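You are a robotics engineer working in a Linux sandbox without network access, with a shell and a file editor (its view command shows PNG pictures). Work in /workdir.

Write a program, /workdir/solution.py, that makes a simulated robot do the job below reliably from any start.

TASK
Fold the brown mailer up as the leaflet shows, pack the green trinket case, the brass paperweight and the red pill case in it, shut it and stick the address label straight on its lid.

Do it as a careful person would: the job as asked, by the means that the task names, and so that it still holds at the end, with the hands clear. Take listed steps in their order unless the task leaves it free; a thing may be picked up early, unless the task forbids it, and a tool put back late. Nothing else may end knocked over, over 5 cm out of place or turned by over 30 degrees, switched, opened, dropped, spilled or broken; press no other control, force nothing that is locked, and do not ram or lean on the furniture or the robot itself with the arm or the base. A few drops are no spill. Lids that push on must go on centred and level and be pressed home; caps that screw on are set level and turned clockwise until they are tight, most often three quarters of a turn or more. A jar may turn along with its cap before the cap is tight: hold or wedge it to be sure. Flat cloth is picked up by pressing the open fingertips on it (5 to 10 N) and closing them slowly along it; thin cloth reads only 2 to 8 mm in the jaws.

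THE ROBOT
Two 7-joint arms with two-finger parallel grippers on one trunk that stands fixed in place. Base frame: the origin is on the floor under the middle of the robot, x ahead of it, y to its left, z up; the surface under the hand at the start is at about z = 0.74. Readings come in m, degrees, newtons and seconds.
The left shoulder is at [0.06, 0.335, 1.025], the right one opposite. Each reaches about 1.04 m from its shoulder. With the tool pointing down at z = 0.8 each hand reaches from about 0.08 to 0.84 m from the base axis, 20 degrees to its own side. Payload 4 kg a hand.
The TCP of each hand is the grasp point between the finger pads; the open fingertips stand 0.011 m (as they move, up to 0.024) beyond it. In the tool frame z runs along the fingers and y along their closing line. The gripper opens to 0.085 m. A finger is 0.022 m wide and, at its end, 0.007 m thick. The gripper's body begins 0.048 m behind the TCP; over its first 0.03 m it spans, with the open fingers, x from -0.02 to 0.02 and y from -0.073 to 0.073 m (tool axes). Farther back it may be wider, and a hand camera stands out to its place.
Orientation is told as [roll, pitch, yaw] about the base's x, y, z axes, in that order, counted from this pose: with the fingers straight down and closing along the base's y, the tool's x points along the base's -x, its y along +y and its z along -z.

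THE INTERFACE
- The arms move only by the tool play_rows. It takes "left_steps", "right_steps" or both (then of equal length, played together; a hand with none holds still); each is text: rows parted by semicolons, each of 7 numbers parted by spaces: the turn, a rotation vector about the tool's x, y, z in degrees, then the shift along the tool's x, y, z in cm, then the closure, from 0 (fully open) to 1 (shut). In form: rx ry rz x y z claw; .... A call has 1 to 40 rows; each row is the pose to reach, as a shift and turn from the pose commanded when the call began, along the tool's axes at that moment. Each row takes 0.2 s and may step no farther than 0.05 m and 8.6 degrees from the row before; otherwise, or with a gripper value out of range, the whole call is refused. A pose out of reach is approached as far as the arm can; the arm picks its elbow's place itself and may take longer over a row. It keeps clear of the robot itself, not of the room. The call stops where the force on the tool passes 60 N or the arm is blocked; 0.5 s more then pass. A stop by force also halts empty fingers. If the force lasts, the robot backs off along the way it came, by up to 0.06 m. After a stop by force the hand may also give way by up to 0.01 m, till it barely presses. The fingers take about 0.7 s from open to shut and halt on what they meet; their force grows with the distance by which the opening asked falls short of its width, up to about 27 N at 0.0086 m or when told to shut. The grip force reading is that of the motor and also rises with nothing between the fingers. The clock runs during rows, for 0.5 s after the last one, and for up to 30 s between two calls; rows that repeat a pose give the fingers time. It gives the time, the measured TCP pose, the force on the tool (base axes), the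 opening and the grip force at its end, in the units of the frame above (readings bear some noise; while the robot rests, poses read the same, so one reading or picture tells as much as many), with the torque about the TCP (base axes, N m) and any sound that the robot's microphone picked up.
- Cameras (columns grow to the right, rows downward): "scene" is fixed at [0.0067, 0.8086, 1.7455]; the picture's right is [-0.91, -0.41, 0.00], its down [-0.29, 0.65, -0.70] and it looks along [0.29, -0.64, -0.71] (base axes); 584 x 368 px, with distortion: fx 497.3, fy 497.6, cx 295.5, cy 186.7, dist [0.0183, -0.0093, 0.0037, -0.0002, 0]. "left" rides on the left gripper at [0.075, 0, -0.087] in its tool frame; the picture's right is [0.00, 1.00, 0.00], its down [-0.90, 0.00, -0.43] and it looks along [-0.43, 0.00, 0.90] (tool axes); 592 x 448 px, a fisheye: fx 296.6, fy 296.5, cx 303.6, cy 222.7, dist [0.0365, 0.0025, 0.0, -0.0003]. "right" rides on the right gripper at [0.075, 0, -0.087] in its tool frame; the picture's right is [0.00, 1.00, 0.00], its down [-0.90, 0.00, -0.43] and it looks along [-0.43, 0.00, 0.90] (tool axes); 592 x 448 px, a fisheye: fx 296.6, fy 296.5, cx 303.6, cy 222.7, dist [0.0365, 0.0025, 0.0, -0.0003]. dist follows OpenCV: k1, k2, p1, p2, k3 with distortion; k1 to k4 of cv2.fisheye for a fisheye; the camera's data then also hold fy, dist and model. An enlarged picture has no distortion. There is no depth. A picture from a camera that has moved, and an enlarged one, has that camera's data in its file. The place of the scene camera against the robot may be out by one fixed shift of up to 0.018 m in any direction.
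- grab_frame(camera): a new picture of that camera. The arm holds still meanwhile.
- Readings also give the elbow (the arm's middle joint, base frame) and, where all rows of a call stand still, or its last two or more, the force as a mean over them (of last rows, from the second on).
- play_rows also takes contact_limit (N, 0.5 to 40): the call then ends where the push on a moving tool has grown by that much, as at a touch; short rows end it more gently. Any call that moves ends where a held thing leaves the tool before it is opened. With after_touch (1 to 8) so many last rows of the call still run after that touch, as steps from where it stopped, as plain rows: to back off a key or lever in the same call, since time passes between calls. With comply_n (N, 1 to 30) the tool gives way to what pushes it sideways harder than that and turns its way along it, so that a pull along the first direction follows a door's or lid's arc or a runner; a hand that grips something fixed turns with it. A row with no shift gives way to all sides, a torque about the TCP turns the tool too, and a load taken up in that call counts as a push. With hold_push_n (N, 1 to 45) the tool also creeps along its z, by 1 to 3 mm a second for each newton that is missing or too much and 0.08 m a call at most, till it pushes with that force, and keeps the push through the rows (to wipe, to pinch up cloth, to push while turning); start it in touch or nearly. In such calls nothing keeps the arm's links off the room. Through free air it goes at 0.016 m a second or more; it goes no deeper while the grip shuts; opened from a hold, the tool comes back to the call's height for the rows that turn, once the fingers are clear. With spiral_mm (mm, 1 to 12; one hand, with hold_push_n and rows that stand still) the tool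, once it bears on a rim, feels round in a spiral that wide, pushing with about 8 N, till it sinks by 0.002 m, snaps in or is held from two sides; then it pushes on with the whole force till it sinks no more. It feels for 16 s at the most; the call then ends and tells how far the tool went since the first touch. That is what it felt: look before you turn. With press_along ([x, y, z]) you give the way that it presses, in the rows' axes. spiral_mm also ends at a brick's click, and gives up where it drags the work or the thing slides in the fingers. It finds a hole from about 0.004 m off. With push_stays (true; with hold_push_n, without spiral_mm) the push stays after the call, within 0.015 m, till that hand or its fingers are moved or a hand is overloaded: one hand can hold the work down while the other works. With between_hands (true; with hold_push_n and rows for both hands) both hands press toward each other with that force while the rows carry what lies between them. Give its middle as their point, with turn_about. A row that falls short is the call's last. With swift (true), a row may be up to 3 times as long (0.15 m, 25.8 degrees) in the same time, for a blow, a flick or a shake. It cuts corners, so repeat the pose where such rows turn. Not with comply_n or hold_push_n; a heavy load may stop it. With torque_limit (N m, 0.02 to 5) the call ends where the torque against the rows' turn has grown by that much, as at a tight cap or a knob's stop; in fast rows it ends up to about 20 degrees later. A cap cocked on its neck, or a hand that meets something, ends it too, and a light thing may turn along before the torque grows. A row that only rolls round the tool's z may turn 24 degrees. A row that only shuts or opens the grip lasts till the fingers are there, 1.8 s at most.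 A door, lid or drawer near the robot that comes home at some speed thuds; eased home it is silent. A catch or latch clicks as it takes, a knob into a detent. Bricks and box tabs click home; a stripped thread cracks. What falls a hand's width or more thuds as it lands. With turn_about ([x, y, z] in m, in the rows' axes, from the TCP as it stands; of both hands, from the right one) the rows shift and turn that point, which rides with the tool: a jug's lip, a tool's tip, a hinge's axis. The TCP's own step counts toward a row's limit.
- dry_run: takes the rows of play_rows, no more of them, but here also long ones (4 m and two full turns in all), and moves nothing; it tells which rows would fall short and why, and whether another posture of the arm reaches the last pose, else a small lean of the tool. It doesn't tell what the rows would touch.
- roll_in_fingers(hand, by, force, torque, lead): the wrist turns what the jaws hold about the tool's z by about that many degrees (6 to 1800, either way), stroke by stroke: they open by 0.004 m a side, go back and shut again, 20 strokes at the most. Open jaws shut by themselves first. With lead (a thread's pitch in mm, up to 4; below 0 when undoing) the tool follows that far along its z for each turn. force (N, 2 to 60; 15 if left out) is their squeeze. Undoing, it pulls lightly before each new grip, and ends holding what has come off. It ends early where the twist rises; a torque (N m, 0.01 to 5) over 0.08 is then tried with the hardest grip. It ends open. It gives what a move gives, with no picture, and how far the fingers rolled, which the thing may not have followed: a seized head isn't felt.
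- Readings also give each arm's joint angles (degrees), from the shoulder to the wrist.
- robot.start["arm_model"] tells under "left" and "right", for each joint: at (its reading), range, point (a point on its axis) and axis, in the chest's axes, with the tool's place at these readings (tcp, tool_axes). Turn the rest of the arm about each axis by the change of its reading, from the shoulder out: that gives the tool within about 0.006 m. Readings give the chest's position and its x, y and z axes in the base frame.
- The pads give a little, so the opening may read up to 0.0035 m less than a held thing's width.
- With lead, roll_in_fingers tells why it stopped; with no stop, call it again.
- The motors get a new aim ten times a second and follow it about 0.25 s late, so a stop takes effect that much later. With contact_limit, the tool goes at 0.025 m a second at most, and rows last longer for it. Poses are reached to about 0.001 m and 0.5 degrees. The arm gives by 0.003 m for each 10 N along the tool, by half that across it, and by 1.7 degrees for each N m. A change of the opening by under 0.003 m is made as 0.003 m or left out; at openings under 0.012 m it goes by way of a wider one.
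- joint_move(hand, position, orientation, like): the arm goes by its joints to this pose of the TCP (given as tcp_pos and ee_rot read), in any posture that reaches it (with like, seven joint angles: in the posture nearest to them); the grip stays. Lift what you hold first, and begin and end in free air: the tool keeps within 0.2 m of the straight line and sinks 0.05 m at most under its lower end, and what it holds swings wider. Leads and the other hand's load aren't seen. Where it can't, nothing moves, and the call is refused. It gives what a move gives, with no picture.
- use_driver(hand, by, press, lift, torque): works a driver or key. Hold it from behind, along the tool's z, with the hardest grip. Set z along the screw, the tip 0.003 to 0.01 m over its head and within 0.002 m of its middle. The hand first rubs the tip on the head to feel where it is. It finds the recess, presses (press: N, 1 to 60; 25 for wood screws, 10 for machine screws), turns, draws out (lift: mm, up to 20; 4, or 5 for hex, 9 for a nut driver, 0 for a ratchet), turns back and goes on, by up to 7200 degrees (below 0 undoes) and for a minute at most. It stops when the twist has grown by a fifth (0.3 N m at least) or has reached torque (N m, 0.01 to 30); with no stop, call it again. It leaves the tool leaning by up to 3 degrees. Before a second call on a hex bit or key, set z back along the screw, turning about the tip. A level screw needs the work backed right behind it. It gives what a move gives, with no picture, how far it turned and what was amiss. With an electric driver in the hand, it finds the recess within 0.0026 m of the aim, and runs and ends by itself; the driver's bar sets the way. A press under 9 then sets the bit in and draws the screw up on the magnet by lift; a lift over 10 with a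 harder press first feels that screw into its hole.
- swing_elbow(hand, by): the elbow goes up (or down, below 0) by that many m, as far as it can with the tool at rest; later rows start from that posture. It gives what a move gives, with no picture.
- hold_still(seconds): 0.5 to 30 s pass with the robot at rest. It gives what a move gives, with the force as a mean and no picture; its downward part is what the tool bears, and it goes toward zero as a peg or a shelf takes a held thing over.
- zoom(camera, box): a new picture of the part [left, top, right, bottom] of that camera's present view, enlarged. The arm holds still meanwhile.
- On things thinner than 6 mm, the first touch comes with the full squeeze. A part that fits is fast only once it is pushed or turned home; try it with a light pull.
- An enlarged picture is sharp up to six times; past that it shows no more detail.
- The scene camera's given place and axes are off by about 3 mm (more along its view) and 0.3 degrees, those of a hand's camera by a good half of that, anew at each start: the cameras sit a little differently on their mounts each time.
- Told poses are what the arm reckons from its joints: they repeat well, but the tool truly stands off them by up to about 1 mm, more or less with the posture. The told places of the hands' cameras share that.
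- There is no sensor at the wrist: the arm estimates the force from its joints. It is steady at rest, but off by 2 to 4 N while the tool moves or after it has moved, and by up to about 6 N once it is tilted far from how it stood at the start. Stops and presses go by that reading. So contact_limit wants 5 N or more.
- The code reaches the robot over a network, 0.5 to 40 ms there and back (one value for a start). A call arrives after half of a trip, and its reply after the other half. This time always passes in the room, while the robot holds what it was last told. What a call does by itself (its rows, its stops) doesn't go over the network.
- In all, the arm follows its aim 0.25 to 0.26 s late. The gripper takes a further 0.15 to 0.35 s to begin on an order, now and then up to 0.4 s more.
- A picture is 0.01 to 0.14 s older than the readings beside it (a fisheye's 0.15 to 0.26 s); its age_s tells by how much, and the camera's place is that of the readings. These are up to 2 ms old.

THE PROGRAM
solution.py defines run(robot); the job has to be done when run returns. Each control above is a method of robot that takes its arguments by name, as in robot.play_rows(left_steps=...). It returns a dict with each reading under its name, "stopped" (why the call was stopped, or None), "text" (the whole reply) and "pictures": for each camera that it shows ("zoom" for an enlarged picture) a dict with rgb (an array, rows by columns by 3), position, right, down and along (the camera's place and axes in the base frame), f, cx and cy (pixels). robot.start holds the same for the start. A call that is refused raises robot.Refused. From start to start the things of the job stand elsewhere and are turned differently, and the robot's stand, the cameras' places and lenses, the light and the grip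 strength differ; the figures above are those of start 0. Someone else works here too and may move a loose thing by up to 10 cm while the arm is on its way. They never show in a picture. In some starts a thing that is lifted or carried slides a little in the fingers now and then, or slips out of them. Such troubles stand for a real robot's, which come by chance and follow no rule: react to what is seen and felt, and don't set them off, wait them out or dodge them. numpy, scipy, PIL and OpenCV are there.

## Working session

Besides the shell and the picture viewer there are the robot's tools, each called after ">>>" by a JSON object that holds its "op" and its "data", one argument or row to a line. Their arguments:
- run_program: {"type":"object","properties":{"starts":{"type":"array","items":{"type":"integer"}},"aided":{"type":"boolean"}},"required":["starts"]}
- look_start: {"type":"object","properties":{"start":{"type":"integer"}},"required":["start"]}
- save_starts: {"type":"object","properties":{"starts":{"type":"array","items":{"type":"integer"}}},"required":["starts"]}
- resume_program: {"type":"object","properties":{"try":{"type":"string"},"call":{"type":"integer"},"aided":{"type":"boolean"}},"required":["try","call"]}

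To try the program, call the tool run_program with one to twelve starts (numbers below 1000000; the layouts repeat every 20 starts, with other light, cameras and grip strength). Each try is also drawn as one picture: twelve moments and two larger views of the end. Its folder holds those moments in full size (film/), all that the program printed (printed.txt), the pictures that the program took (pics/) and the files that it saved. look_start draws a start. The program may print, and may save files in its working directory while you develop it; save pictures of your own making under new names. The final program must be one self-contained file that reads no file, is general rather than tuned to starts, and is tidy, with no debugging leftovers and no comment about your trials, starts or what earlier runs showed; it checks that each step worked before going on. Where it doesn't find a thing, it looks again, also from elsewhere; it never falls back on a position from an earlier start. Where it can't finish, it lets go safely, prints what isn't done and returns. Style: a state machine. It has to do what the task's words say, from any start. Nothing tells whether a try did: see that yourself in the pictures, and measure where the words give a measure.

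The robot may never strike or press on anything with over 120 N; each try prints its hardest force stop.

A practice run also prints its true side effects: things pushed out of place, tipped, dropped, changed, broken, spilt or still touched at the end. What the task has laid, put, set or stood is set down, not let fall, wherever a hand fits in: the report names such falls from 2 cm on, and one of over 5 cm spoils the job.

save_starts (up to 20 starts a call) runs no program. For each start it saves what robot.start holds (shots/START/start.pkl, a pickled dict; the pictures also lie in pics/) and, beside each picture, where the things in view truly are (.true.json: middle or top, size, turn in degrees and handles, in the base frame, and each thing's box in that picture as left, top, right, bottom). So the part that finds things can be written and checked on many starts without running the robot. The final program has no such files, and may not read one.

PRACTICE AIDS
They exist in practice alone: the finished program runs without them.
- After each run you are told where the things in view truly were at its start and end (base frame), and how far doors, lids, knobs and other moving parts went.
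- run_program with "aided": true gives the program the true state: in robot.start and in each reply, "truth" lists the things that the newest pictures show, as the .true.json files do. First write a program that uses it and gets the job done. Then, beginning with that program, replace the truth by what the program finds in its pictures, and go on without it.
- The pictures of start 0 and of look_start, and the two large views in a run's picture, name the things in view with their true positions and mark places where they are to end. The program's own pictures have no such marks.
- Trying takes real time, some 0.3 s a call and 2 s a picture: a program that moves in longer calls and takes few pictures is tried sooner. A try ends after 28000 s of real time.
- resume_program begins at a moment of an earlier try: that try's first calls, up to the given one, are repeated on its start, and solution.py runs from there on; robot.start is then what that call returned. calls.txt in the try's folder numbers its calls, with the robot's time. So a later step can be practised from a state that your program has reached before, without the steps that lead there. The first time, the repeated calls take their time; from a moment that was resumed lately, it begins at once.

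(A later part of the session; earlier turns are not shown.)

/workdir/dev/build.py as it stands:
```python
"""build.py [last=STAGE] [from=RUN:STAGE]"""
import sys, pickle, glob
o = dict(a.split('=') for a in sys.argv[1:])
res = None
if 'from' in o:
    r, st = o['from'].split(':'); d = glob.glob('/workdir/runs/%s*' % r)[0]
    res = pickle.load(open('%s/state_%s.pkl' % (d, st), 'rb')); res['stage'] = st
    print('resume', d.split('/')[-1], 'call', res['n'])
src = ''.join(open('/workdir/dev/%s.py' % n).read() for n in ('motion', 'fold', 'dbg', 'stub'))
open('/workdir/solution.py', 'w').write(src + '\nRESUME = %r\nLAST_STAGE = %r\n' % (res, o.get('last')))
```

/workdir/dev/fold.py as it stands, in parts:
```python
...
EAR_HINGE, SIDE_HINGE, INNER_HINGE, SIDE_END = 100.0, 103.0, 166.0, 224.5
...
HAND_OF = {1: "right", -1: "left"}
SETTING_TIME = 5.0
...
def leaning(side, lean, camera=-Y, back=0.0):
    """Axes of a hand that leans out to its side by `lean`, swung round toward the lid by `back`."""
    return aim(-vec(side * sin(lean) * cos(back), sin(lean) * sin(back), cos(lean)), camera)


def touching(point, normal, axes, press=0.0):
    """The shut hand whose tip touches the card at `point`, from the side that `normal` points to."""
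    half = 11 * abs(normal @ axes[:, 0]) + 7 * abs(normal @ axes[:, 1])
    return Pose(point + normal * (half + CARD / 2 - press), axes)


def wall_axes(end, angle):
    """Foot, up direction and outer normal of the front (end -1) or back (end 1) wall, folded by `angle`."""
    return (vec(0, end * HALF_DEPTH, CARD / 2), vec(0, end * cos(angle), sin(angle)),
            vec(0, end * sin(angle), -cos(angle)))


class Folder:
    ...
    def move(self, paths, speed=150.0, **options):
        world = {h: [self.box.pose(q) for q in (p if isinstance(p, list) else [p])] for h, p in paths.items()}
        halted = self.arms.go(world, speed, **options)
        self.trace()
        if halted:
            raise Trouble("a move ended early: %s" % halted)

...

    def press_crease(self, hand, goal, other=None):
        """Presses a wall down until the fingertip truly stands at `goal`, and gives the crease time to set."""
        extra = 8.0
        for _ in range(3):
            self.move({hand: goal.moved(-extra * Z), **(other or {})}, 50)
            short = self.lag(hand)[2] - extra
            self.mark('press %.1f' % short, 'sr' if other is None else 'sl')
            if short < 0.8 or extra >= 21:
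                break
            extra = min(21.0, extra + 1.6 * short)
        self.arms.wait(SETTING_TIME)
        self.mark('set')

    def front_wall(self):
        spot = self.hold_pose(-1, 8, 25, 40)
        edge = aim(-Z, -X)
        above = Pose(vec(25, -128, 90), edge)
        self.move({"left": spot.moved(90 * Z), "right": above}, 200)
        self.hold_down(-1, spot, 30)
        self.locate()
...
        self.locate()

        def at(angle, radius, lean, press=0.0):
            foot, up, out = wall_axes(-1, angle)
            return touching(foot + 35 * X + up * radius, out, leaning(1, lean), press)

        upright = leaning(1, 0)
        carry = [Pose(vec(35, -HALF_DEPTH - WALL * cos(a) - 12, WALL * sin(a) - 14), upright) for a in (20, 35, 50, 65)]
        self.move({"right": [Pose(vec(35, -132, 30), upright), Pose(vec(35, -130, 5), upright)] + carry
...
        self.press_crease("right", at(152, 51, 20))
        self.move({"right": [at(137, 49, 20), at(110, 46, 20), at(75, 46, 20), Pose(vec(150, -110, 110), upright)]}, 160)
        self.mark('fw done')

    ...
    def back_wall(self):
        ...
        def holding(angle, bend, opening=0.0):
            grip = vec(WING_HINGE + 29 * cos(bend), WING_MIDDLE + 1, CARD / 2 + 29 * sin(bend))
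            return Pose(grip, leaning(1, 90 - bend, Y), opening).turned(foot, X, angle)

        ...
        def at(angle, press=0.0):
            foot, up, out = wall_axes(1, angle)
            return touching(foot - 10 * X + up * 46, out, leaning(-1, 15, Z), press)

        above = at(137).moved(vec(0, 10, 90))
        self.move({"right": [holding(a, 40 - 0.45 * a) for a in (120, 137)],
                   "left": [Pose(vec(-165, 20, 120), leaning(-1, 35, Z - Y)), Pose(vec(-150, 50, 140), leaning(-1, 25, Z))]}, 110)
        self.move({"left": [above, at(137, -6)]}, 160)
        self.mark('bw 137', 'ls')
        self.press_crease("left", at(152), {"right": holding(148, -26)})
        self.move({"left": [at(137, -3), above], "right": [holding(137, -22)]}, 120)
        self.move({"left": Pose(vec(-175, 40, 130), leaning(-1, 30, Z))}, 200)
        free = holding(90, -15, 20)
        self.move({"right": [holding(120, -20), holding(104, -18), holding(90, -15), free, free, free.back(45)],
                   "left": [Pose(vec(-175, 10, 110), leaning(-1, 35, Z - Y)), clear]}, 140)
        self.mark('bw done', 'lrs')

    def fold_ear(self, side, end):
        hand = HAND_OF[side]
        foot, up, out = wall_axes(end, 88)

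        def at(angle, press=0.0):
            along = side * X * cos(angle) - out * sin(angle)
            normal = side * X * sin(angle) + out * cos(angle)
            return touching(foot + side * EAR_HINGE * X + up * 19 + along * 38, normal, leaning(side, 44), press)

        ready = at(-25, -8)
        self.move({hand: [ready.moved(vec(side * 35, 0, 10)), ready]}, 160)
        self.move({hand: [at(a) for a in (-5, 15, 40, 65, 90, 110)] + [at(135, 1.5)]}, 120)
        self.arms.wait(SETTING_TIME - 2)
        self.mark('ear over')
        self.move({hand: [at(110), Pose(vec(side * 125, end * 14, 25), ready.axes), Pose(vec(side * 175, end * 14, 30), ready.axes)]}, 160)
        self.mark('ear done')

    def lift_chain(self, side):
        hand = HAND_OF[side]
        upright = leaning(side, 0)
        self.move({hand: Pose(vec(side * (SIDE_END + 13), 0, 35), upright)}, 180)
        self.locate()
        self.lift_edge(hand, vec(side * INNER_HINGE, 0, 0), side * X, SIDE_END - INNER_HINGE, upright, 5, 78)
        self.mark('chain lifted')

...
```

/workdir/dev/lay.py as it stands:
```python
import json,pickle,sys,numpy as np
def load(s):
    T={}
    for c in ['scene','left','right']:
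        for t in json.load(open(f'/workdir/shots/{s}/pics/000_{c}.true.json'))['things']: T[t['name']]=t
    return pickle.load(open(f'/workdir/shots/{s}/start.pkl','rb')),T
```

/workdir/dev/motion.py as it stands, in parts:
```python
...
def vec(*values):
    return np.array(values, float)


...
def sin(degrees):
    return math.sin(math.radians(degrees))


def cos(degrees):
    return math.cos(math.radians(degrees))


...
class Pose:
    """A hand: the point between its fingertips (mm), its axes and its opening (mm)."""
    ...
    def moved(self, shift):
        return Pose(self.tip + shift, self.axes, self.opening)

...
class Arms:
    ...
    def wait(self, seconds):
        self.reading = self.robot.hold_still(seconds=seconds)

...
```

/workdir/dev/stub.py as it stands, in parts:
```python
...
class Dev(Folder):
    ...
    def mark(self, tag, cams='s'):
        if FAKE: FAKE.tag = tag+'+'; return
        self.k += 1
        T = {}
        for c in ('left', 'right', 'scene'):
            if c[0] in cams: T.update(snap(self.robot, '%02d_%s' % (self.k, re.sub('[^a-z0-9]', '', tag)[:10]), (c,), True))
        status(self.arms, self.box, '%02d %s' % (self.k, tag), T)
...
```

```bash
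cd /workdir && cat runs/020*/log.txt | cut -c1-200
```

```text
#12 01 lifted 6.8 t=26 L[8,25,5] e[1,8,14] F[-5,4,27] R[26,-96,44] e[1,-7,1] F[1,-12,5] FW=50 |468,-31,741 y-79 t0
#18 02 press -1.1 t=33 L[8,24,4] e[1,1,14] F[-5,-3,29] R[35,-21,32] e[0,-6,7] F[4,-12,17] FW=148 lfe=-28 rfe=-28 |469,-31,741 y-79 t0
#20 03 set t=38 FW=153 lfe=-53 rfe=-53 |469,-31,741 y-79 t0
#22 04 fw done t=40 R[150,-111,110] e[0,-1,0] F[0,1,-2] FW=89 lfe=-26 rfe=-26 |469,-31,741 y-79 t0
#31 05 lifted 3.9 t=50 L[20,182,3] e[1,0,11] F[-5,-6,18] R[122,182,41] e[4,0,2] F[6,1,4] rW=59 |469,-32,742 y-79 t0
#34 06 wing lifted t=52 L[20,182,3] e[1,0,11] F[-5,-6,18] R[156,182,40] e[0,0,-1] F[0,0,0] rW=26 |469,-32,742 y-79 t0
#42 07 bw grip t=64 L[-83,-17,6] e[0,1,11] F[-6,-2,29] R[114,182,21] e[0,-1,1] F[1,1,-1] w3.1 FW=89 lfe=-26 rW=40 |469,-32,741 y-79 t0
#44 08 bw 104 t=68 R[123,29,126] e[3,0,1] F[5,6,-1] w2.9 FW=89 BW=98 lfe=-26 rW=-7 |467,-33,741 y-80 t0
#49 09 bw 137 t=74 L[-10,33,43] e[0,0,0] F[1,-1,1] R[119,-29,97] e[0,-1,1] F[1,1,2] w3.1 FW=88 BW=134 LID=3 rfe=-26 rW=-19 |463,-31,741 y-77 t0
#52 10 press -0.3 t=76 L[-10,24,29] e[0,5,8] F[-1,3,14] R[119,-43,83] e[1,1,4] F[2,3,6] w3.6 FW=88 BW=141 LID=8 lbe=-6 rbe=-6 rW=-22 |463,-31,741 y-77 t0
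#54 11 set t=81 BW=145 LID=3 lbe=-20 rbe=-20 rW=-24 |463,-31,741 y-77 t0
#60 12 bw done t=89 L[-164,-18,95] e[0,0,0] F[-2,0,1] R[164,75,128] e[0,0,0] F[2,1,-2] w20.0 lfe=-26 lbe=-7 rbe=-7 rW=-3 |454,-42,741 y-70 t0
#68 13 ear over t=101 L[1,-8,5] e[1,0,12] F[-8,-3,27] R[81,22,22] e[0,0,0] F[2,1,-2] FW=88 BW=82 rfe=-26 rbe=132 rW=-3 |455,-42,741 y-70 t0
#70 14 ear done t=103 R[175,14,29] e[0,0,-1] F[-2,0,-1] FW=88 BW=80 lfe=-26 rfe=-26 rbe=76 rW=-3 |455,-42,741 y-70 t0
#74 15 ear over t=110 R[81,-22,21] e[0,0,0] F[3,2,-1] FW=86 BW=80 lfe=-26 rfe=134 rbe=76 |455,-42,741 y-70 t0
#76 16 ear done t=111 R[175,-14,29] e[0,0,-1] F[-1,1,0] FW=84 BW=80 lfe=-26 rfe=76 rbe=76 |455,-43,741 y-70 t0
#82 17 lifted 1.3 t=117 L[0,-8,5] e[1,0,12] F[-7,-2,26] R[186,0,54] e[1,0,1] F[4,0,3] FW=84 BW=80 rfe=76 rbe=76 rT=26 rI=51 rW=-3 |455,-43,741 y-70 t0
#84 18 chain lifted t=118 L[0,-8,5] e[1,0,12] F[-7,-2,26] R[240,0,53] e[0,0,0] F[1,0,1] FW=84 BW=80 lfe=-26 rfe=76 lbe=-7 rbe=76 rT=9 rI=22 |455,-43,741 y-70 t0
#87 19 scoop in t=121 R[190,-2,11] e[0,0,0] F[1,2,-1] FW=84 BW=80 lfe=-26 rfe=76 rbe=76 rO=5 rT=12 rI=26 |455,-43,741 y-70 t0
#89 20 carried t=122 R[162,-2,60] e[0,0,0] F[1,1,-3] FW=84 BW=80 rfe=76 rbe=76 rO=35 rT=17 rI=33 rW=-3 |455,-43,741 y-70 t0
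#91 21 sweep 144 t=124 R[128,-2,59] e[-1,0,2] F[2,2,3] w42.9 FW=80 BW=77 lfe=-26 rfe=83 rbe=81 rO=64 rT=26 rI=49 rW=-3 |455,-43,741 y-70 t0
#95 22 sweep 106 t=125 R[94,-2,54] e[-1,0,2] F[4,-1,4] w31.2 FW=80 BW=77 lfe=-26 rfe=89 rbe=89 rO=88 rT=35 rI=55 rW=-3 |455,-43,741 y-70 t0
#99 23 rolled 225 t=127 R[94,-2,45] e[-1,0,1] F[1,0,5] w22.1 FW=80 BW=77 lfe=-26 rfe=90 rbe=92 rO=90 rT=46 rI=91 rW=-3 |455,-43,741 y-70 t0
#101 24 rolled 250 t=128 R[95,-1,39] e[-1,1,8] F[2,-4,17] w20.0 FW=80 BW=77 lfe=-26 rfe=90 rbe=91 rO=90 rT=45 rI=107 rW=-3 |455,-43,741 y-70 t0
#105 25 pinched t=130 R[96,-1,36] e[-3,1,11] F[2,-6,25] w18.5 FW=80 BW=78 lfe=-26 rfe=89 rbe=89 rO=89 rT=45 rI=113 rW=-3 |455,-43,741 y-70 t0
#107 26 pressed t=131 R[97,1,29] e[-3,3,14] F[1,-3,26] w16.9 FW=80 BW=78 lfe=-26 rfe=90 rbe=90 rO=90 rT=49 rI=116 rW=-3 |455,-43,741 y-70 t0
#109 27 pressed more t=132 R[98,1,16] e[-2,3,9] F[0,1,20] w14.8 FW=81 BW=79 rfe=90 rbe=90 rO=90 rT=54 rI=118 rW=-3 |455,-43,741 y-70 t0
#113 28 let go t=135 R[99,-2,97] e[0,0,0] F[4,0,-2] w24.7 FW=81 BW=80 rfe=79 rbe=79 rO=50 rT=28 rI=68 rW=-3 |455,-43,741 y-70 t0
```

```bash
cd /workdir && python3 - <<'E'
s=open('/workdir/dev/fold.py').read()
a=s.index("    def press_crease("); b=s.index("    def front_wall(self):")
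s=s[:a]+'''    def press_crease(self, paths):
        self.move(paths, 50)
        self.mark('press')
        self.arms.wait(SETTING_TIME + 1)
        self.mark('set', 'lrs')

'''+s[b:]
s=s.replace('self.press_crease("right", at(152, 51, 20))','self.press_crease({"right": at(158, 48, 20).moved(-9 * Z)})')
s=s.replace('self.press_crease("left", at(152), {"right": holding(148, -26)})','self.press_crease({"left": at(157).moved(-10 * Z), "right": holding(150, -28)})')
s=s.replace("foot - 10 * X + up * 46, out","foot - 10 * X - 6 * Y + up * 47, out")
s=s.replace("free = holding(90, -15, 20)","free = holding(90, -3, 20)").replace("[holding(120, -20), holding(104, -18), holding(90, -15), free","[holding(120, -12), holding(104, -6), holding(90, -3), free")
a=s.index("    def fold_ear("); b=s.index("    def lift_chain(")
s=s[:a]+'''    def fold_ear(self, side, end):
        """The finger sinks all the way, so that its drag keeps the wall upright."""
        hand = HAND_OF[side]
        foot, up, out = wall_axes(end, 90)

        def at(angle, height, press=0.0):
            along = side * X * cos(angle) - out * sin(angle)
            normal = side * X * sin(angle) + out * cos(angle)
            return touching(foot + side * EAR_HINGE * X + up * height + along * 36, normal, leaning(side, 44), press)

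        ready = at(-40, 32, -9)
        self.move({hand: [ready.moved(vec(side * 40, 0, 30)), ready]}, 160)
        self.move({hand: [at(a, 32 - 0.09 * (a + 20)) for a in (-20, 10, 40, 65, 90, 110, 130)] + [at(148, 16, 1.5)]}, 120)
        self.arms.wait(SETTING_TIME - 1)
        self.mark('ear over')
        self.move({hand: [at(120, 12), at(85, 8), Pose(vec(side * 135, end * 16, 12), ready.axes),
                          Pose(vec(side * 180, end * 14, 45), ready.axes)]}, 140)
        self.mark('ear done')

'''+s[b:]
open('/workdir/dev/fold.py','w').write(s)
E
python3 dev/build.py && python3 dev/fake.py 17 15
```

```text
17 t=114 [hh=7]
15 t=111 [hh=7]
```

>>> {"op": "run_program", "data": {
  "starts": [17],
  "aided": true
}}

```text
start 17: the program ran to its end; ended at 25 s after 14 calls; force stops 1, the hardest at 60 N; side effects: order box is still touched; picture: runs/021_start17/film.png
truly, at the start (base frame, m): brown mailer middle [0.465, -0.03, 0.741], turned -80.0 degrees; green trinket case middle [0.428, -0.292, 0.748], turned 169.0 degrees; brown mailer inside top [0.469, -0.029, 0.743], turned -80.0 degrees; brass paperweight middle [0.452, -0.435, 0.748], turned 36.0 degrees; red pill case middle [0.613, -0.27, 0.749], turned -16.0 degrees; address label middle [0.355, 0.284, 0.815], turned -108.0 degrees; brown mailer left outer wall middle [0.442, 0.1, 0.741], turned to -0.0 degrees (shut 90.0, open 0.0); brown mailer left wall top middle [0.436, 0.132, 0.741], turned to 0.0 degrees (shut 90.0, open 0.0); brown mailer right inner wall middle [0.5, -0.224, 0.741], turned to 0.0 degrees (shut 90.0, open 0.0); brown mailer left back ear middle [0.526, 0.108, 0.741], turned to 0.0 degrees (shut 90.0, open 0.0); brown mailer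 left inner wall middle [0.43, 0.163, 0.741], turned to 0.0 degrees (shut 90.0, open 0.0); brown mailer left front ear middle [0.36, 0.078, 0.741], turned to -0.0 degrees (shut 90.0, open 0.0); label dispenser middle [0.426, 0.261, 0.782], turned -108.0 degrees; brown mailer right wall top middle [0.494, -0.192, 0.741], turned to 0.0 degrees (shut 90.0, open 0.0); brown mailer back wall middle [0.55, -0.015, 0.741], turned to -0.0 degrees (shut 90.0, open 0.0); brown mailer front wall middle [0.381, -0.045, 0.741], turned to 0.0 degrees (shut 90.0, open 0.0)
truly, at the end (base frame, m): brown mailer middle [0.468, -0.03, 0.741], turned -79.0 degrees; green trinket case middle [0.428, -0.292, 0.748], turned 169.0 degrees; brown mailer inside top [0.472, -0.03, 0.743], turned -79.0 degrees; brass paperweight middle [0.452, -0.435, 0.748], turned 36.0 degrees; red pill case middle [0.613, -0.27, 0.749], turned -16.0 degrees; address label middle [0.355, 0.284, 0.815], turned -108.0 degrees; brown mailer front wall middle [0.385, -0.046, 0.742], turned to 0.5 degrees (shut 90.0, open 0.0); brown mailer back wall middle [0.552, -0.014, 0.742], turned to 0.1 degrees (shut 90.0, open 0.0); brown mailer right front ear middle [0.409, -0.169, 0.742], turned to 0.1 degrees (shut 90.0, open 0.0); brown mailer left outer wall middle [0.443, 0.1, 0.742], turned to 0.4 degrees (shut 90.0, open 0.0); brown mailer left back ear middle [0.527, 0.108, 0.742], turned to 0.0 degrees (shut 90.0, open 0.0); brown mailer right outer wall middle [0.493, -0.16, 0.742], turned to 0.1 degrees (shut 90.0, open 0.0); brown mailer right back ear middle [0.575, -0.137, 0.742], turned to 0.2 degrees (shut 90.0, open 0.0); brown mailer lid middle [0.635, 0.002, 0.742], turned to -0.1 degrees (shut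 90.0, open 0.0); brown mailer left front ear middle [0.362, 0.076, 0.742], turned to 0.0 degrees (shut 90.0, open 0.0); brown mailer left wall top middle [0.437, 0.132, 0.742], turned to -0.0 degrees (shut 90.0, open 0.0)
truly, parts that move: brown mailer left outer wall turns from 90 (shut) to 0 (open) degrees: -0 at the start, -0 to 0.4 on the way, 0.4 at the end; brown mailer left wall top turns from 90 (shut) to 0 (open) degrees: 0 at the start, 0 to 0 on the way, -0 at the end; brown mailer right inner wall turns from 90 (shut) to 0 (open) degrees: 0 at the start, 0 to 0 on the way, 0 at the end; brown mailer left back ear turns from 90 (shut) to 0 (open) degrees: 0 at the start, 0 to 0 on the way, 0 at the end; brown mailer left inner wall turns from 90 (shut) to 0 (open) degrees: 0 at the start, 0 to 0 on the way, 0 at the end; brown mailer left front ear turns from 90 (shut) to 0 (open) degrees: -0 at the start, -0 to -0 on the way, 0 at the end; brown mailer right wall top turns from 90 (shut) to 0 (open) degrees: 0 at the start, 0 to 0 on the way, 0 at the end; brown mailer back wall turns from 90 (shut) to 0 (open) degrees: -0 at the start, -0 to 0.1 on the way, 0.1 at the end
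```

```bash
cd /workdir && cat runs/021*/log.txt | cut -c1-200
```

```text
   #11 play_rows ['stopped in row 2 (left hand): the force on the tool passed its limit at 60 N (the readings are from after the stop); the commanded pose is now the measured one']
TROUBLE a move ended early: stopped in row 2 (left hand): the force on the tool passed its limit at 60 N (the readings are from after the stop); the commanded pose is now the measured one
#14 01 trouble t=24 L[10,25,7] e[2,7,17] F[1,-2,8] w6.8 R[26,-118,0] e[0,0,0] F[0,4,1]  |468,-30,741 y-79 t0
```

```bash
cd /workdir && ls && wc -l dev/*.py && ls runs
```

```text
dev
m_scene.png
pics
runs
shots
solution.py
start0
v.png
v1.png
   13 dev/base.py
   10 dev/build.py
   20 dev/cam.py
   63 dev/dbg.py
   49 dev/e1.py
  147 dev/fake.py
  228 dev/fold.py
    6 dev/lay.py
   17 dev/mont.py
  182 dev/motion.py
   44 dev/stub.py
  779 total
002_start3
003_start3
004_start15
005_start15
006_start1
006_start15
006_start6
007_start1
007_start15
007_start6
008_start1
008_start15
009_start1
009_start15
009_start6
010_start1
010_start15
010_start3
011_start15
011_start3
012_start17
013_start17
014_start17
015_start17
016_start17
017_start17
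018_start17
019_start17
020_start17
021_start17
```

```bash
cd /workdir && cat dev/motion.py dev/fold.py
```

```text
import math
import re
import cv2
import numpy as np
from scipy.spatial.transform import Rotation

HANDS = ("left", "right")
FULL_OPEN = 85.0
TOOL_DOWN = np.diag([-1.0, 1.0, -1.0])
X, Y, Z = np.eye(3)


def vec(*values):
    return np.array(values, float)


def unit(v):
    v = np.asarray(v, float)
    return v / np.linalg.norm(v)


def turn(axis, degrees):
    return Rotation.from_rotvec(unit(axis) * math.radians(degrees)).as_matrix()


def rotvec(matrix):
    return Rotation.from_matrix(matrix).as_rotvec(degrees=True)


def sin(degrees):
    return math.sin(math.radians(degrees))


def cos(degrees):
    return math.cos(math.radians(degrees))


def wrap(degrees, period=360.0):
    return (degrees + period / 2) % period - period / 2


def aim(fingers, camera_side):
    z = unit(fingers)
    x = unit(np.asarray(camera_side, float) - np.dot(camera_side, z) * z)
    return np.column_stack([x, np.cross(z, x), z])


def finger_reach(opening):
    return math.sqrt(57.5 ** 2 - (opening / 2 - 5.5) ** 2) - 33.2


class Pose:
    """A hand: the point between its fingertips (mm), its axes and its opening (mm)."""

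    def __init__(self, tip, axes, opening=0.0):
        self.tip, self.axes, self.opening = np.array(tip, float), np.array(axes, float), float(opening)

    @property
    def tcp(self):
        return self.tip - self.axes[:, 2] * finger_reach(max(self.opening, 0.0))

    def moved(self, shift):
        return Pose(self.tip + shift, self.axes, self.opening)

    def opened(self, opening):
        return Pose(self.tip, self.axes, opening)

    def back(self, distance):
        return self.moved(-distance * self.axes[:, 2])

    def turned(self, point, axis, degrees):
        r = turn(axis, degrees)
        return Pose(point + r @ (self.tip - point), r @ self.axes, self.opening)

    def toward(self, other, share):
        r = Rotation.from_rotvec(rotvec(other.axes @ self.axes.T) * share, degrees=True).as_matrix()
        return Pose(self.tip + share * (other.tip - self.tip), r @ self.axes,
                    self.opening + share * (other.opening - self.opening))


class Frame:
    def __init__(self, origin, yaw):
        self.origin, self.yaw, self.axes = np.array(origin, float), float(yaw), turn(Z, yaw)

    def point(self, *p):
        return self.origin + self.axes @ np.ravel(p)

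    def local(self, point):
        return (np.asarray(point) - self.origin) @ self.axes

    def pose(self, pose):
        return Pose(self.point(pose.tip), self.axes @ pose.axes, pose.opening)

    def local_pose(self, pose):
        return Pose(self.local(pose.tip), self.axes.T @ pose.axes, pose.opening)


class Arms:
    def __init__(self, robot):
        self.robot = robot
        self.reading = robot.start
        self.command = {hand: self.measured(hand) for hand in HANDS}

    def measured(self, hand, opening=None):
        r = self.reading
        axes = Rotation.from_euler("xyz", r[hand + "_ee_rot"], degrees=True).as_matrix() @ TOOL_DOWN
        if opening is None:
            opening = min(self.width(hand), FULL_OPEN)
        return Pose(np.array(r[hand + "_tcp_pos"]) * 1000 + axes[:, 2] * finger_reach(opening), axes, opening)

    def width(self, hand):
        return self.reading[hand + "_gripper_width"] * 1000

    def force(self, hand):
        return np.array(self.reading[hand + "_force"], float)

    def resync(self, hand):
        self.command[hand] = self.measured(hand, self.command[hand].opening)

    def jump(self, hand, pose, like=None):
        pose = pose.opened(self.command[hand].opening)
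        angles = Rotation.from_matrix(pose.axes @ TOOL_DOWN).as_euler("xyz", degrees=True)
        extra = {} if like is None else {"like": [float(a) for a in like]}
        self.reading = self.robot.joint_move(hand=hand, position=(pose.tcp / 1000).tolist(),
                                             orientation=angles.tolist(), **extra)
        self.command[hand] = pose

    @staticmethod
    def text(start, rows):
        out = []
        for row in rows:
            shift = (row.tcp - start.tcp) @ start.axes / 10
            claw = min(1.0, max(0.0, 1 - row.opening / FULL_OPEN))
            out.append(" ".join("%.4f" % v for v in (*rotvec(start.axes.T @ row.axes), *shift, claw)))
        return "; ".join(out)

    def rows(self, paths, speed, spin):
        count = max(len(p) for p in paths.values())
        paths = {h: [self.command[h]] + list(p) + [p[-1]] * (count - len(p)) for h, p in paths.items()}
        rows = {h: [] for h in paths}
        for i in range(count):
            steps = 1
            for p in paths.values():
                a, b = p[i], p[i + 1]
                steps = max(steps, np.linalg.norm(b.tip - a.tip) / (0.2 * speed),
                            np.linalg.norm(b.tcp - a.tcp) / 42,
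                            np.linalg.norm(rotvec(b.axes @ a.axes.T)) / (0.2 * spin),
                            abs(b.opening - a.opening) / 25)
            steps = math.ceil(steps - 1e-6)
            for h, p in paths.items():
                rows[h] += [p[i].toward(p[i + 1], (k + 1) / steps) for k in range(steps)]
        return rows

    def go(self, paths, speed=150.0, spin=42.0, carrying=False, **options):
        """Plays the paths together; returns why they ended early, or None."""
        rows = self.rows({h: p if isinstance(p, list) else [p] for h, p in paths.items()}, speed, spin)
        done, total = 0, len(next(iter(rows.values())))
        while done < total:
            batch = {h: r[done:done + 40] for h, r in rows.items()}
            steps = {h + "_steps": self.text(self.command[h], r) for h, r in batch.items()}
            self.reading = self.robot.play_rows(**steps, **options)
            text = self.reading["text"]
            halted = self.reading["stopped"] or ("out of reach" if "out of reach" in text else None)
            self.command.update({h: r[-1] for h, r in batch.items()})
            done += 40
            if halted:
                row = re.search(r"stopped in row (\d+)", text)
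                row = int(row.group(1)) if row else 40
                for h, r in batch.items():
                    self.command[h] = self.measured(h, r[min(row, len(r)) - 1].opening)
                if carrying or "left the tool" not in text:
                    return halted
                rows = self.rows({h: r[done - 41 + row:] for h, r in rows.items()}, 200.0, 42.0)
                done, total = 0, len(next(iter(rows.values())))
        return None

    def wait(self, seconds):
        self.reading = self.robot.hold_still(seconds=seconds)

    def lag(self, hand):
        """How far the hand stands off its commanded place, which tells what pushes it."""
        return self.measured(hand).tcp - self.command[hand].tcp


# The mailer's own frame (mm): origin under the middle of its floor, x along the front wall to the right, y toward the lid.
CARD = 3.0
HALF_DEPTH, WALL = 56.5, 58.0
EAR_HINGE, SIDE_HINGE, INNER_HINGE, SIDE_END = 100.0, 103.0, 166.0, 224.5
WING_HINGE, WING_END, WING_MIDDLE = 92.0, 141.0, 182.0
LID_LENGTH, FLAP_LENGTH = 109.0, 52.5
HAND_OF = {1: "right", -1: "left"}
SETTING_TIME = 5.0
POSTURE = vec(-10, 28, -45, 83, 20, 80, 143)


def leaning(side, lean, camera=-Y, back=0.0):
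    """Axes of a hand that leans out to its side by `lean`, swung round toward the lid by `back`."""
    return aim(-vec(side * sin(lean) * cos(back), sin(lean) * sin(back), cos(lean)), camera)


def touching(point, normal, axes, press=0.0):
    """The shut hand whose tip touches the card at `point`, from the side that `normal` points to."""
    half = 11 * abs(normal @ axes[:, 0]) + 7 * abs(normal @ axes[:, 1])
    return Pose(point + normal * (half + CARD / 2 - press), axes)


def wall_axes(end, angle):
    """Foot, up direction and outer normal of the front (end -1) or back (end 1) wall, folded by `angle`."""
    return (vec(0, end * HALF_DEPTH, CARD / 2), vec(0, end * cos(angle), sin(angle)),
            vec(0, end * sin(angle), -cos(angle)))


class Folder:
    def settle_posture(self):
        for side, hand in HAND_OF.items():
            if np.abs(np.array(self.arms.reading[hand + "_joint angles"]) - POSTURE).max() > 100:
                self.arms.jump(hand, Pose(vec(480, -side * 250, 1010), TOOL_DOWN), POSTURE)

    def move(self, paths, speed=150.0, **options):
        world = {h: [self.box.pose(q) for q in (p if isinstance(p, list) else [p])] for h, p in paths.items()}
        halted = self.arms.go(world, speed, **options)
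        self.trace()
        if halted:
            raise Trouble("a move ended early: %s" % halted)

    def now(self, hand):
        return self.box.local_pose(self.arms.command[hand])

    def lag(self, hand):
        return self.arms.lag(hand) @ self.box.axes

    def hold_pose(self, side, x, y, lean):
        return touching(vec(x, y, CARD / 2), Z, leaning(side, lean))

    def hold_down(self, side, spot, force, worker=None):
        hand = HAND_OF[side]
        self.move({hand: spot.moved(4 * Z), **(worker or {})}, 180)
        self.move({hand: spot.moved(-(2.5 + force / 2.1) * Z)}, 40)

    def ease_off(self, hand, height):
        spot = self.now(hand)
        self.move({hand: Pose(vec(*spot.tip[:2], height), spot.axes, spot.opening)}, 120)

    def lift_edge(self, hand, hinge, outward, length, axes, bite, angle, brace=0.0):
        """Presses an upright finger against the edge of a flat panel and carries the edge up by friction."""
        def at(degrees, radius, height=None):
            rise = radius * sin(degrees) - 1.5
            return Pose(hinge + outward * (radius * cos(degrees) + 7) + Z * (rise if height is None else height), axes)

        self.move({hand: at(0, length + 6, 4)}, 180)
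        holder = HANDS[hand == "left"]
        held = self.now(holder)
        self.move({hand: [at(0, length + 6), at(0, length + 5), at(0, length - bite)],
                   holder: [held, held, held.moved(brace * outward)]}, 35)
        self.move({hand: [at(angle * k, length - bite * (1 - 0.45 * k)) for k in np.linspace(1 / 6, 1, 6)]}, 100)
        lifted = self.lag(hand) @ outward
        self.mark('lifted %.1f' % lifted)
        self.move({hand: at(0, length + 8, length * sin(angle) - 4), holder: held}, 120)
        return lifted

    def press_crease(self, paths):
        self.move(paths, 50)
        self.mark('press')
        self.arms.wait(SETTING_TIME + 1)
        self.mark('set', 'lrs')

    def front_wall(self):
        spot = self.hold_pose(-1, 8, 25, 40)
        edge = aim(-Z, -X)
        above = Pose(vec(25, -128, 90), edge)
        self.move({"left": spot.moved(90 * Z), "right": above}, 200)
        self.hold_down(-1, spot, 30)
        self.locate()
        self.lift_edge("right", vec(25, -HALF_DEPTH, 0), -Y, WALL, edge, 12, 60, 7)
        self.locate()

        def at(angle, radius, lean, press=0.0):
            foot, up, out = wall_axes(-1, angle)
            return touching(foot + 35 * X + up * radius, out, leaning(1, lean), press)

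        upright = leaning(1, 0)
        carry = [Pose(vec(35, -HALF_DEPTH - WALL * cos(a) - 12, WALL * sin(a) - 14), upright) for a in (20, 35, 50, 65)]
        self.move({"right": [Pose(vec(35, -132, 30), upright), Pose(vec(35, -130, 5), upright)] + carry
                   + [at(90, 42, 10), at(115, 46, 20), at(137, 49, 20)]}, 110)
        self.press_crease({"right": at(158, 48, 20).moved(-9 * Z)})
        self.move({"right": [at(137, 49, 20), at(110, 46, 20), at(75, 46, 20), Pose(vec(150, -110, 110), upright)]}, 160)
        self.mark('fw done')

    def lift_wing(self):
        self.ease_off("left", 25)
        spot = self.hold_pose(-1, 20, WING_MIDDLE, 35)
        upright = leaning(1, 0)
        self.move({"left": spot.moved(20 * Z), "right": Pose(vec(160, WING_MIDDLE, 80), upright)}, 200)
        self.hold_down(-1, spot, 25)
        self.locate()
        self.lift_edge("right", vec(WING_HINGE, WING_MIDDLE, 0), X, WING_END - WING_HINGE, upright, 7, 65)
        self.mark('wing lifted', 'rs')

    def back_wall(self):
        self.ease_off("left", 50)
        spot = self.hold_pose(-1, -83, -18, 45)
        foot = wall_axes(1, 0)[0]

        def holding(angle, bend, opening=0.0):
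            grip = vec(WING_HINGE + 29 * cos(bend), WING_MIDDLE + 1, CARD / 2 + 29 * sin(bend))
            return Pose(grip, leaning(1, 90 - bend, Y), opening).turned(foot, X, angle)

        ready = holding(0, 40, 30)
        self.move({"left": spot.moved(45 * Z), "right": Pose(ready.back(70).tip, leaning(1, 35, Z))}, 200)
        self.hold_down(-1, spot, 22, {"right": ready.back(60)})
        self.locate()
        self.move({"right": [ready, holding(0, 40), holding(0, 40)]}, 100)
        self.mark('bw grip', 'rs')
        self.move({"right": [holding(a, 40 - 0.45 * a) for a in (20, 40, 60, 80, 104)]}, 110)
        self.mark('bw 104')
        clear = spot.moved(5 * Z).back(115)
        self.move({"left": [spot.moved(5 * Z), clear]}, 180)

        def at(angle, press=0.0):
            foot, up, out = wall_axes(1, angle)
            return touching(foot - 10 * X - 6 * Y + up * 47, out, leaning(-1, 15, Z), press)

        above = at(137).moved(vec(0, 10, 90))
        self.move({"right": [holding(a, 40 - 0.45 * a) for a in (120, 137)],
                   "left": [Pose(vec(-165, 20, 120), leaning(-1, 35, Z - Y)), Pose(vec(-150, 50, 140), leaning(-1, 25, Z))]}, 110)
        self.move({"left": [above, at(137, -6)]}, 160)
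        self.mark('bw 137', 'ls')
        self.press_crease({"left": at(157).moved(-10 * Z), "right": holding(150, -28)})
        self.move({"left": [at(137, -3), above], "right": [holding(137, -22)]}, 120)
        self.move({"left": Pose(vec(-175, 40, 130), leaning(-1, 30, Z))}, 200)
        free = holding(90, -3, 20)
        self.move({"right": [holding(120, -12), holding(104, -6), holding(90, -3), free, free, free.back(45)],
                   "left": [Pose(vec(-175, 10, 110), leaning(-1, 35, Z - Y)), clear]}, 140)
        self.mark('bw done', 'lrs')

    def fold_ear(self, side, end):
        """The finger sinks all the way, so that its drag keeps the wall upright."""
        hand = HAND_OF[side]
        foot, up, out = wall_axes(end, 90)

        def at(angle, height, press=0.0):
            along = side * X * cos(angle) - out * sin(angle)
            normal = side * X * sin(angle) + out * cos(angle)
            return touching(foot + side * EAR_HINGE * X + up * height + along * 36, normal, leaning(side, 44), press)

        ready = at(-40, 32, -9)
        self.move({hand: [ready.moved(vec(side * 40, 0, 30)), ready]}, 160)
        self.move({hand: [at(a, 32 - 0.09 * (a + 20)) for a in (-20, 10, 40, 65, 90, 110, 130)] + [at(148, 16, 1.5)]}, 120)
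        self.arms.wait(SETTING_TIME - 1)
        self.mark('ear over')
        self.move({hand: [at(120, 12), at(85, 8), Pose(vec(side * 135, end * 16, 12), ready.axes),
                          Pose(vec(side * 180, end * 14, 45), ready.axes)]}, 140)
        self.mark('ear done')

    def lift_chain(self, side):
        hand = HAND_OF[side]
        upright = leaning(side, 0)
        self.move({hand: Pose(vec(side * (SIDE_END + 13), 0, 35), upright)}, 180)
        self.locate()
        self.lift_edge(hand, vec(side * INNER_HINGE, 0, 0), side * X, SIDE_END - INNER_HINGE, upright, 5, 78)
        self.mark('chain lifted')

    def side_wall(self, side):
        hand = HAND_OF[side]
        self.locate()

        def straddle(x, z, lean, opening=0.0):
            """The outer fingertip stands at x, z."""
            return Pose(vec(side * (x - cos(lean) * opening / 2), -2, z + sin(lean) * opening / 2), leaning(side, lean), opening)

        self.move({hand: [straddle(236, 5, 25), straddle(205, 7, 36), straddle(190, 11, 50)]}, 90)
        self.mark('scoop in')
        self.move({hand: [straddle(180, 36, 50), straddle(162, 60, 48)]}, 80)
        self.mark('carried')
        self.move({hand: [straddle(178, 47, 44, 35), straddle(174, 42, 44, 42), straddle(144, 42, 45, 42)]}, 60)
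        self.mark('sweep 144')
        self.move({hand: [straddle(122, 43, 45, 36), straddle(106, 41, 46, 31)]}, 50)
        self.mark('sweep 106', 'lrs')
        self.move({hand: [straddle(105, 41, 34, 25), straddle(104.5, 40, 20, 22)]}, 40)
        self.mark('rolled 225', 'lrs')
        self.move({hand: [straddle(104.5, 30, 3, 17)] * 2}, 40)
        self.mark('rolled 250')
        shut = Pose(vec(side * 99.4, -2, 25), leaning(side, 0))
        self.move({hand: [shut] * 3}, 40)
        self.mark('pinched', 'lrs')
        self.move({hand: [shut.moved(-10 * Z)] * 2}, 20)
        self.mark('pressed')
        self.move({hand: [shut.moved(-18 * Z)] * 2}, 20)
        self.mark('pressed more')

    def right_ears(self):
        self.locate()
        spot = self.hold_pose(-1, 0, -8, 40)
        self.hold_down(-1, spot, 25, {"right": Pose(vec(230, 40, 80), leaning(1, 44))})
        self.locate()
        self.fold_ear(1, 1)
        self.fold_ear(1, -1)

    def right_chain(self):
        self.lift_chain(1)

    def right_wall(self):
        self.side_wall(1)

    def let_go(self):
        up = self.now('right').opened(25)
        self.move({'right': [up, up, up.moved(90 * Z)]}); self.mark('let go', 'lrs')


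STAGES = ['settle_posture', 'front_wall', 'lift_wing', 'back_wall', 'right_ears', 'right_chain', 'right_wall', 'let_go']
```

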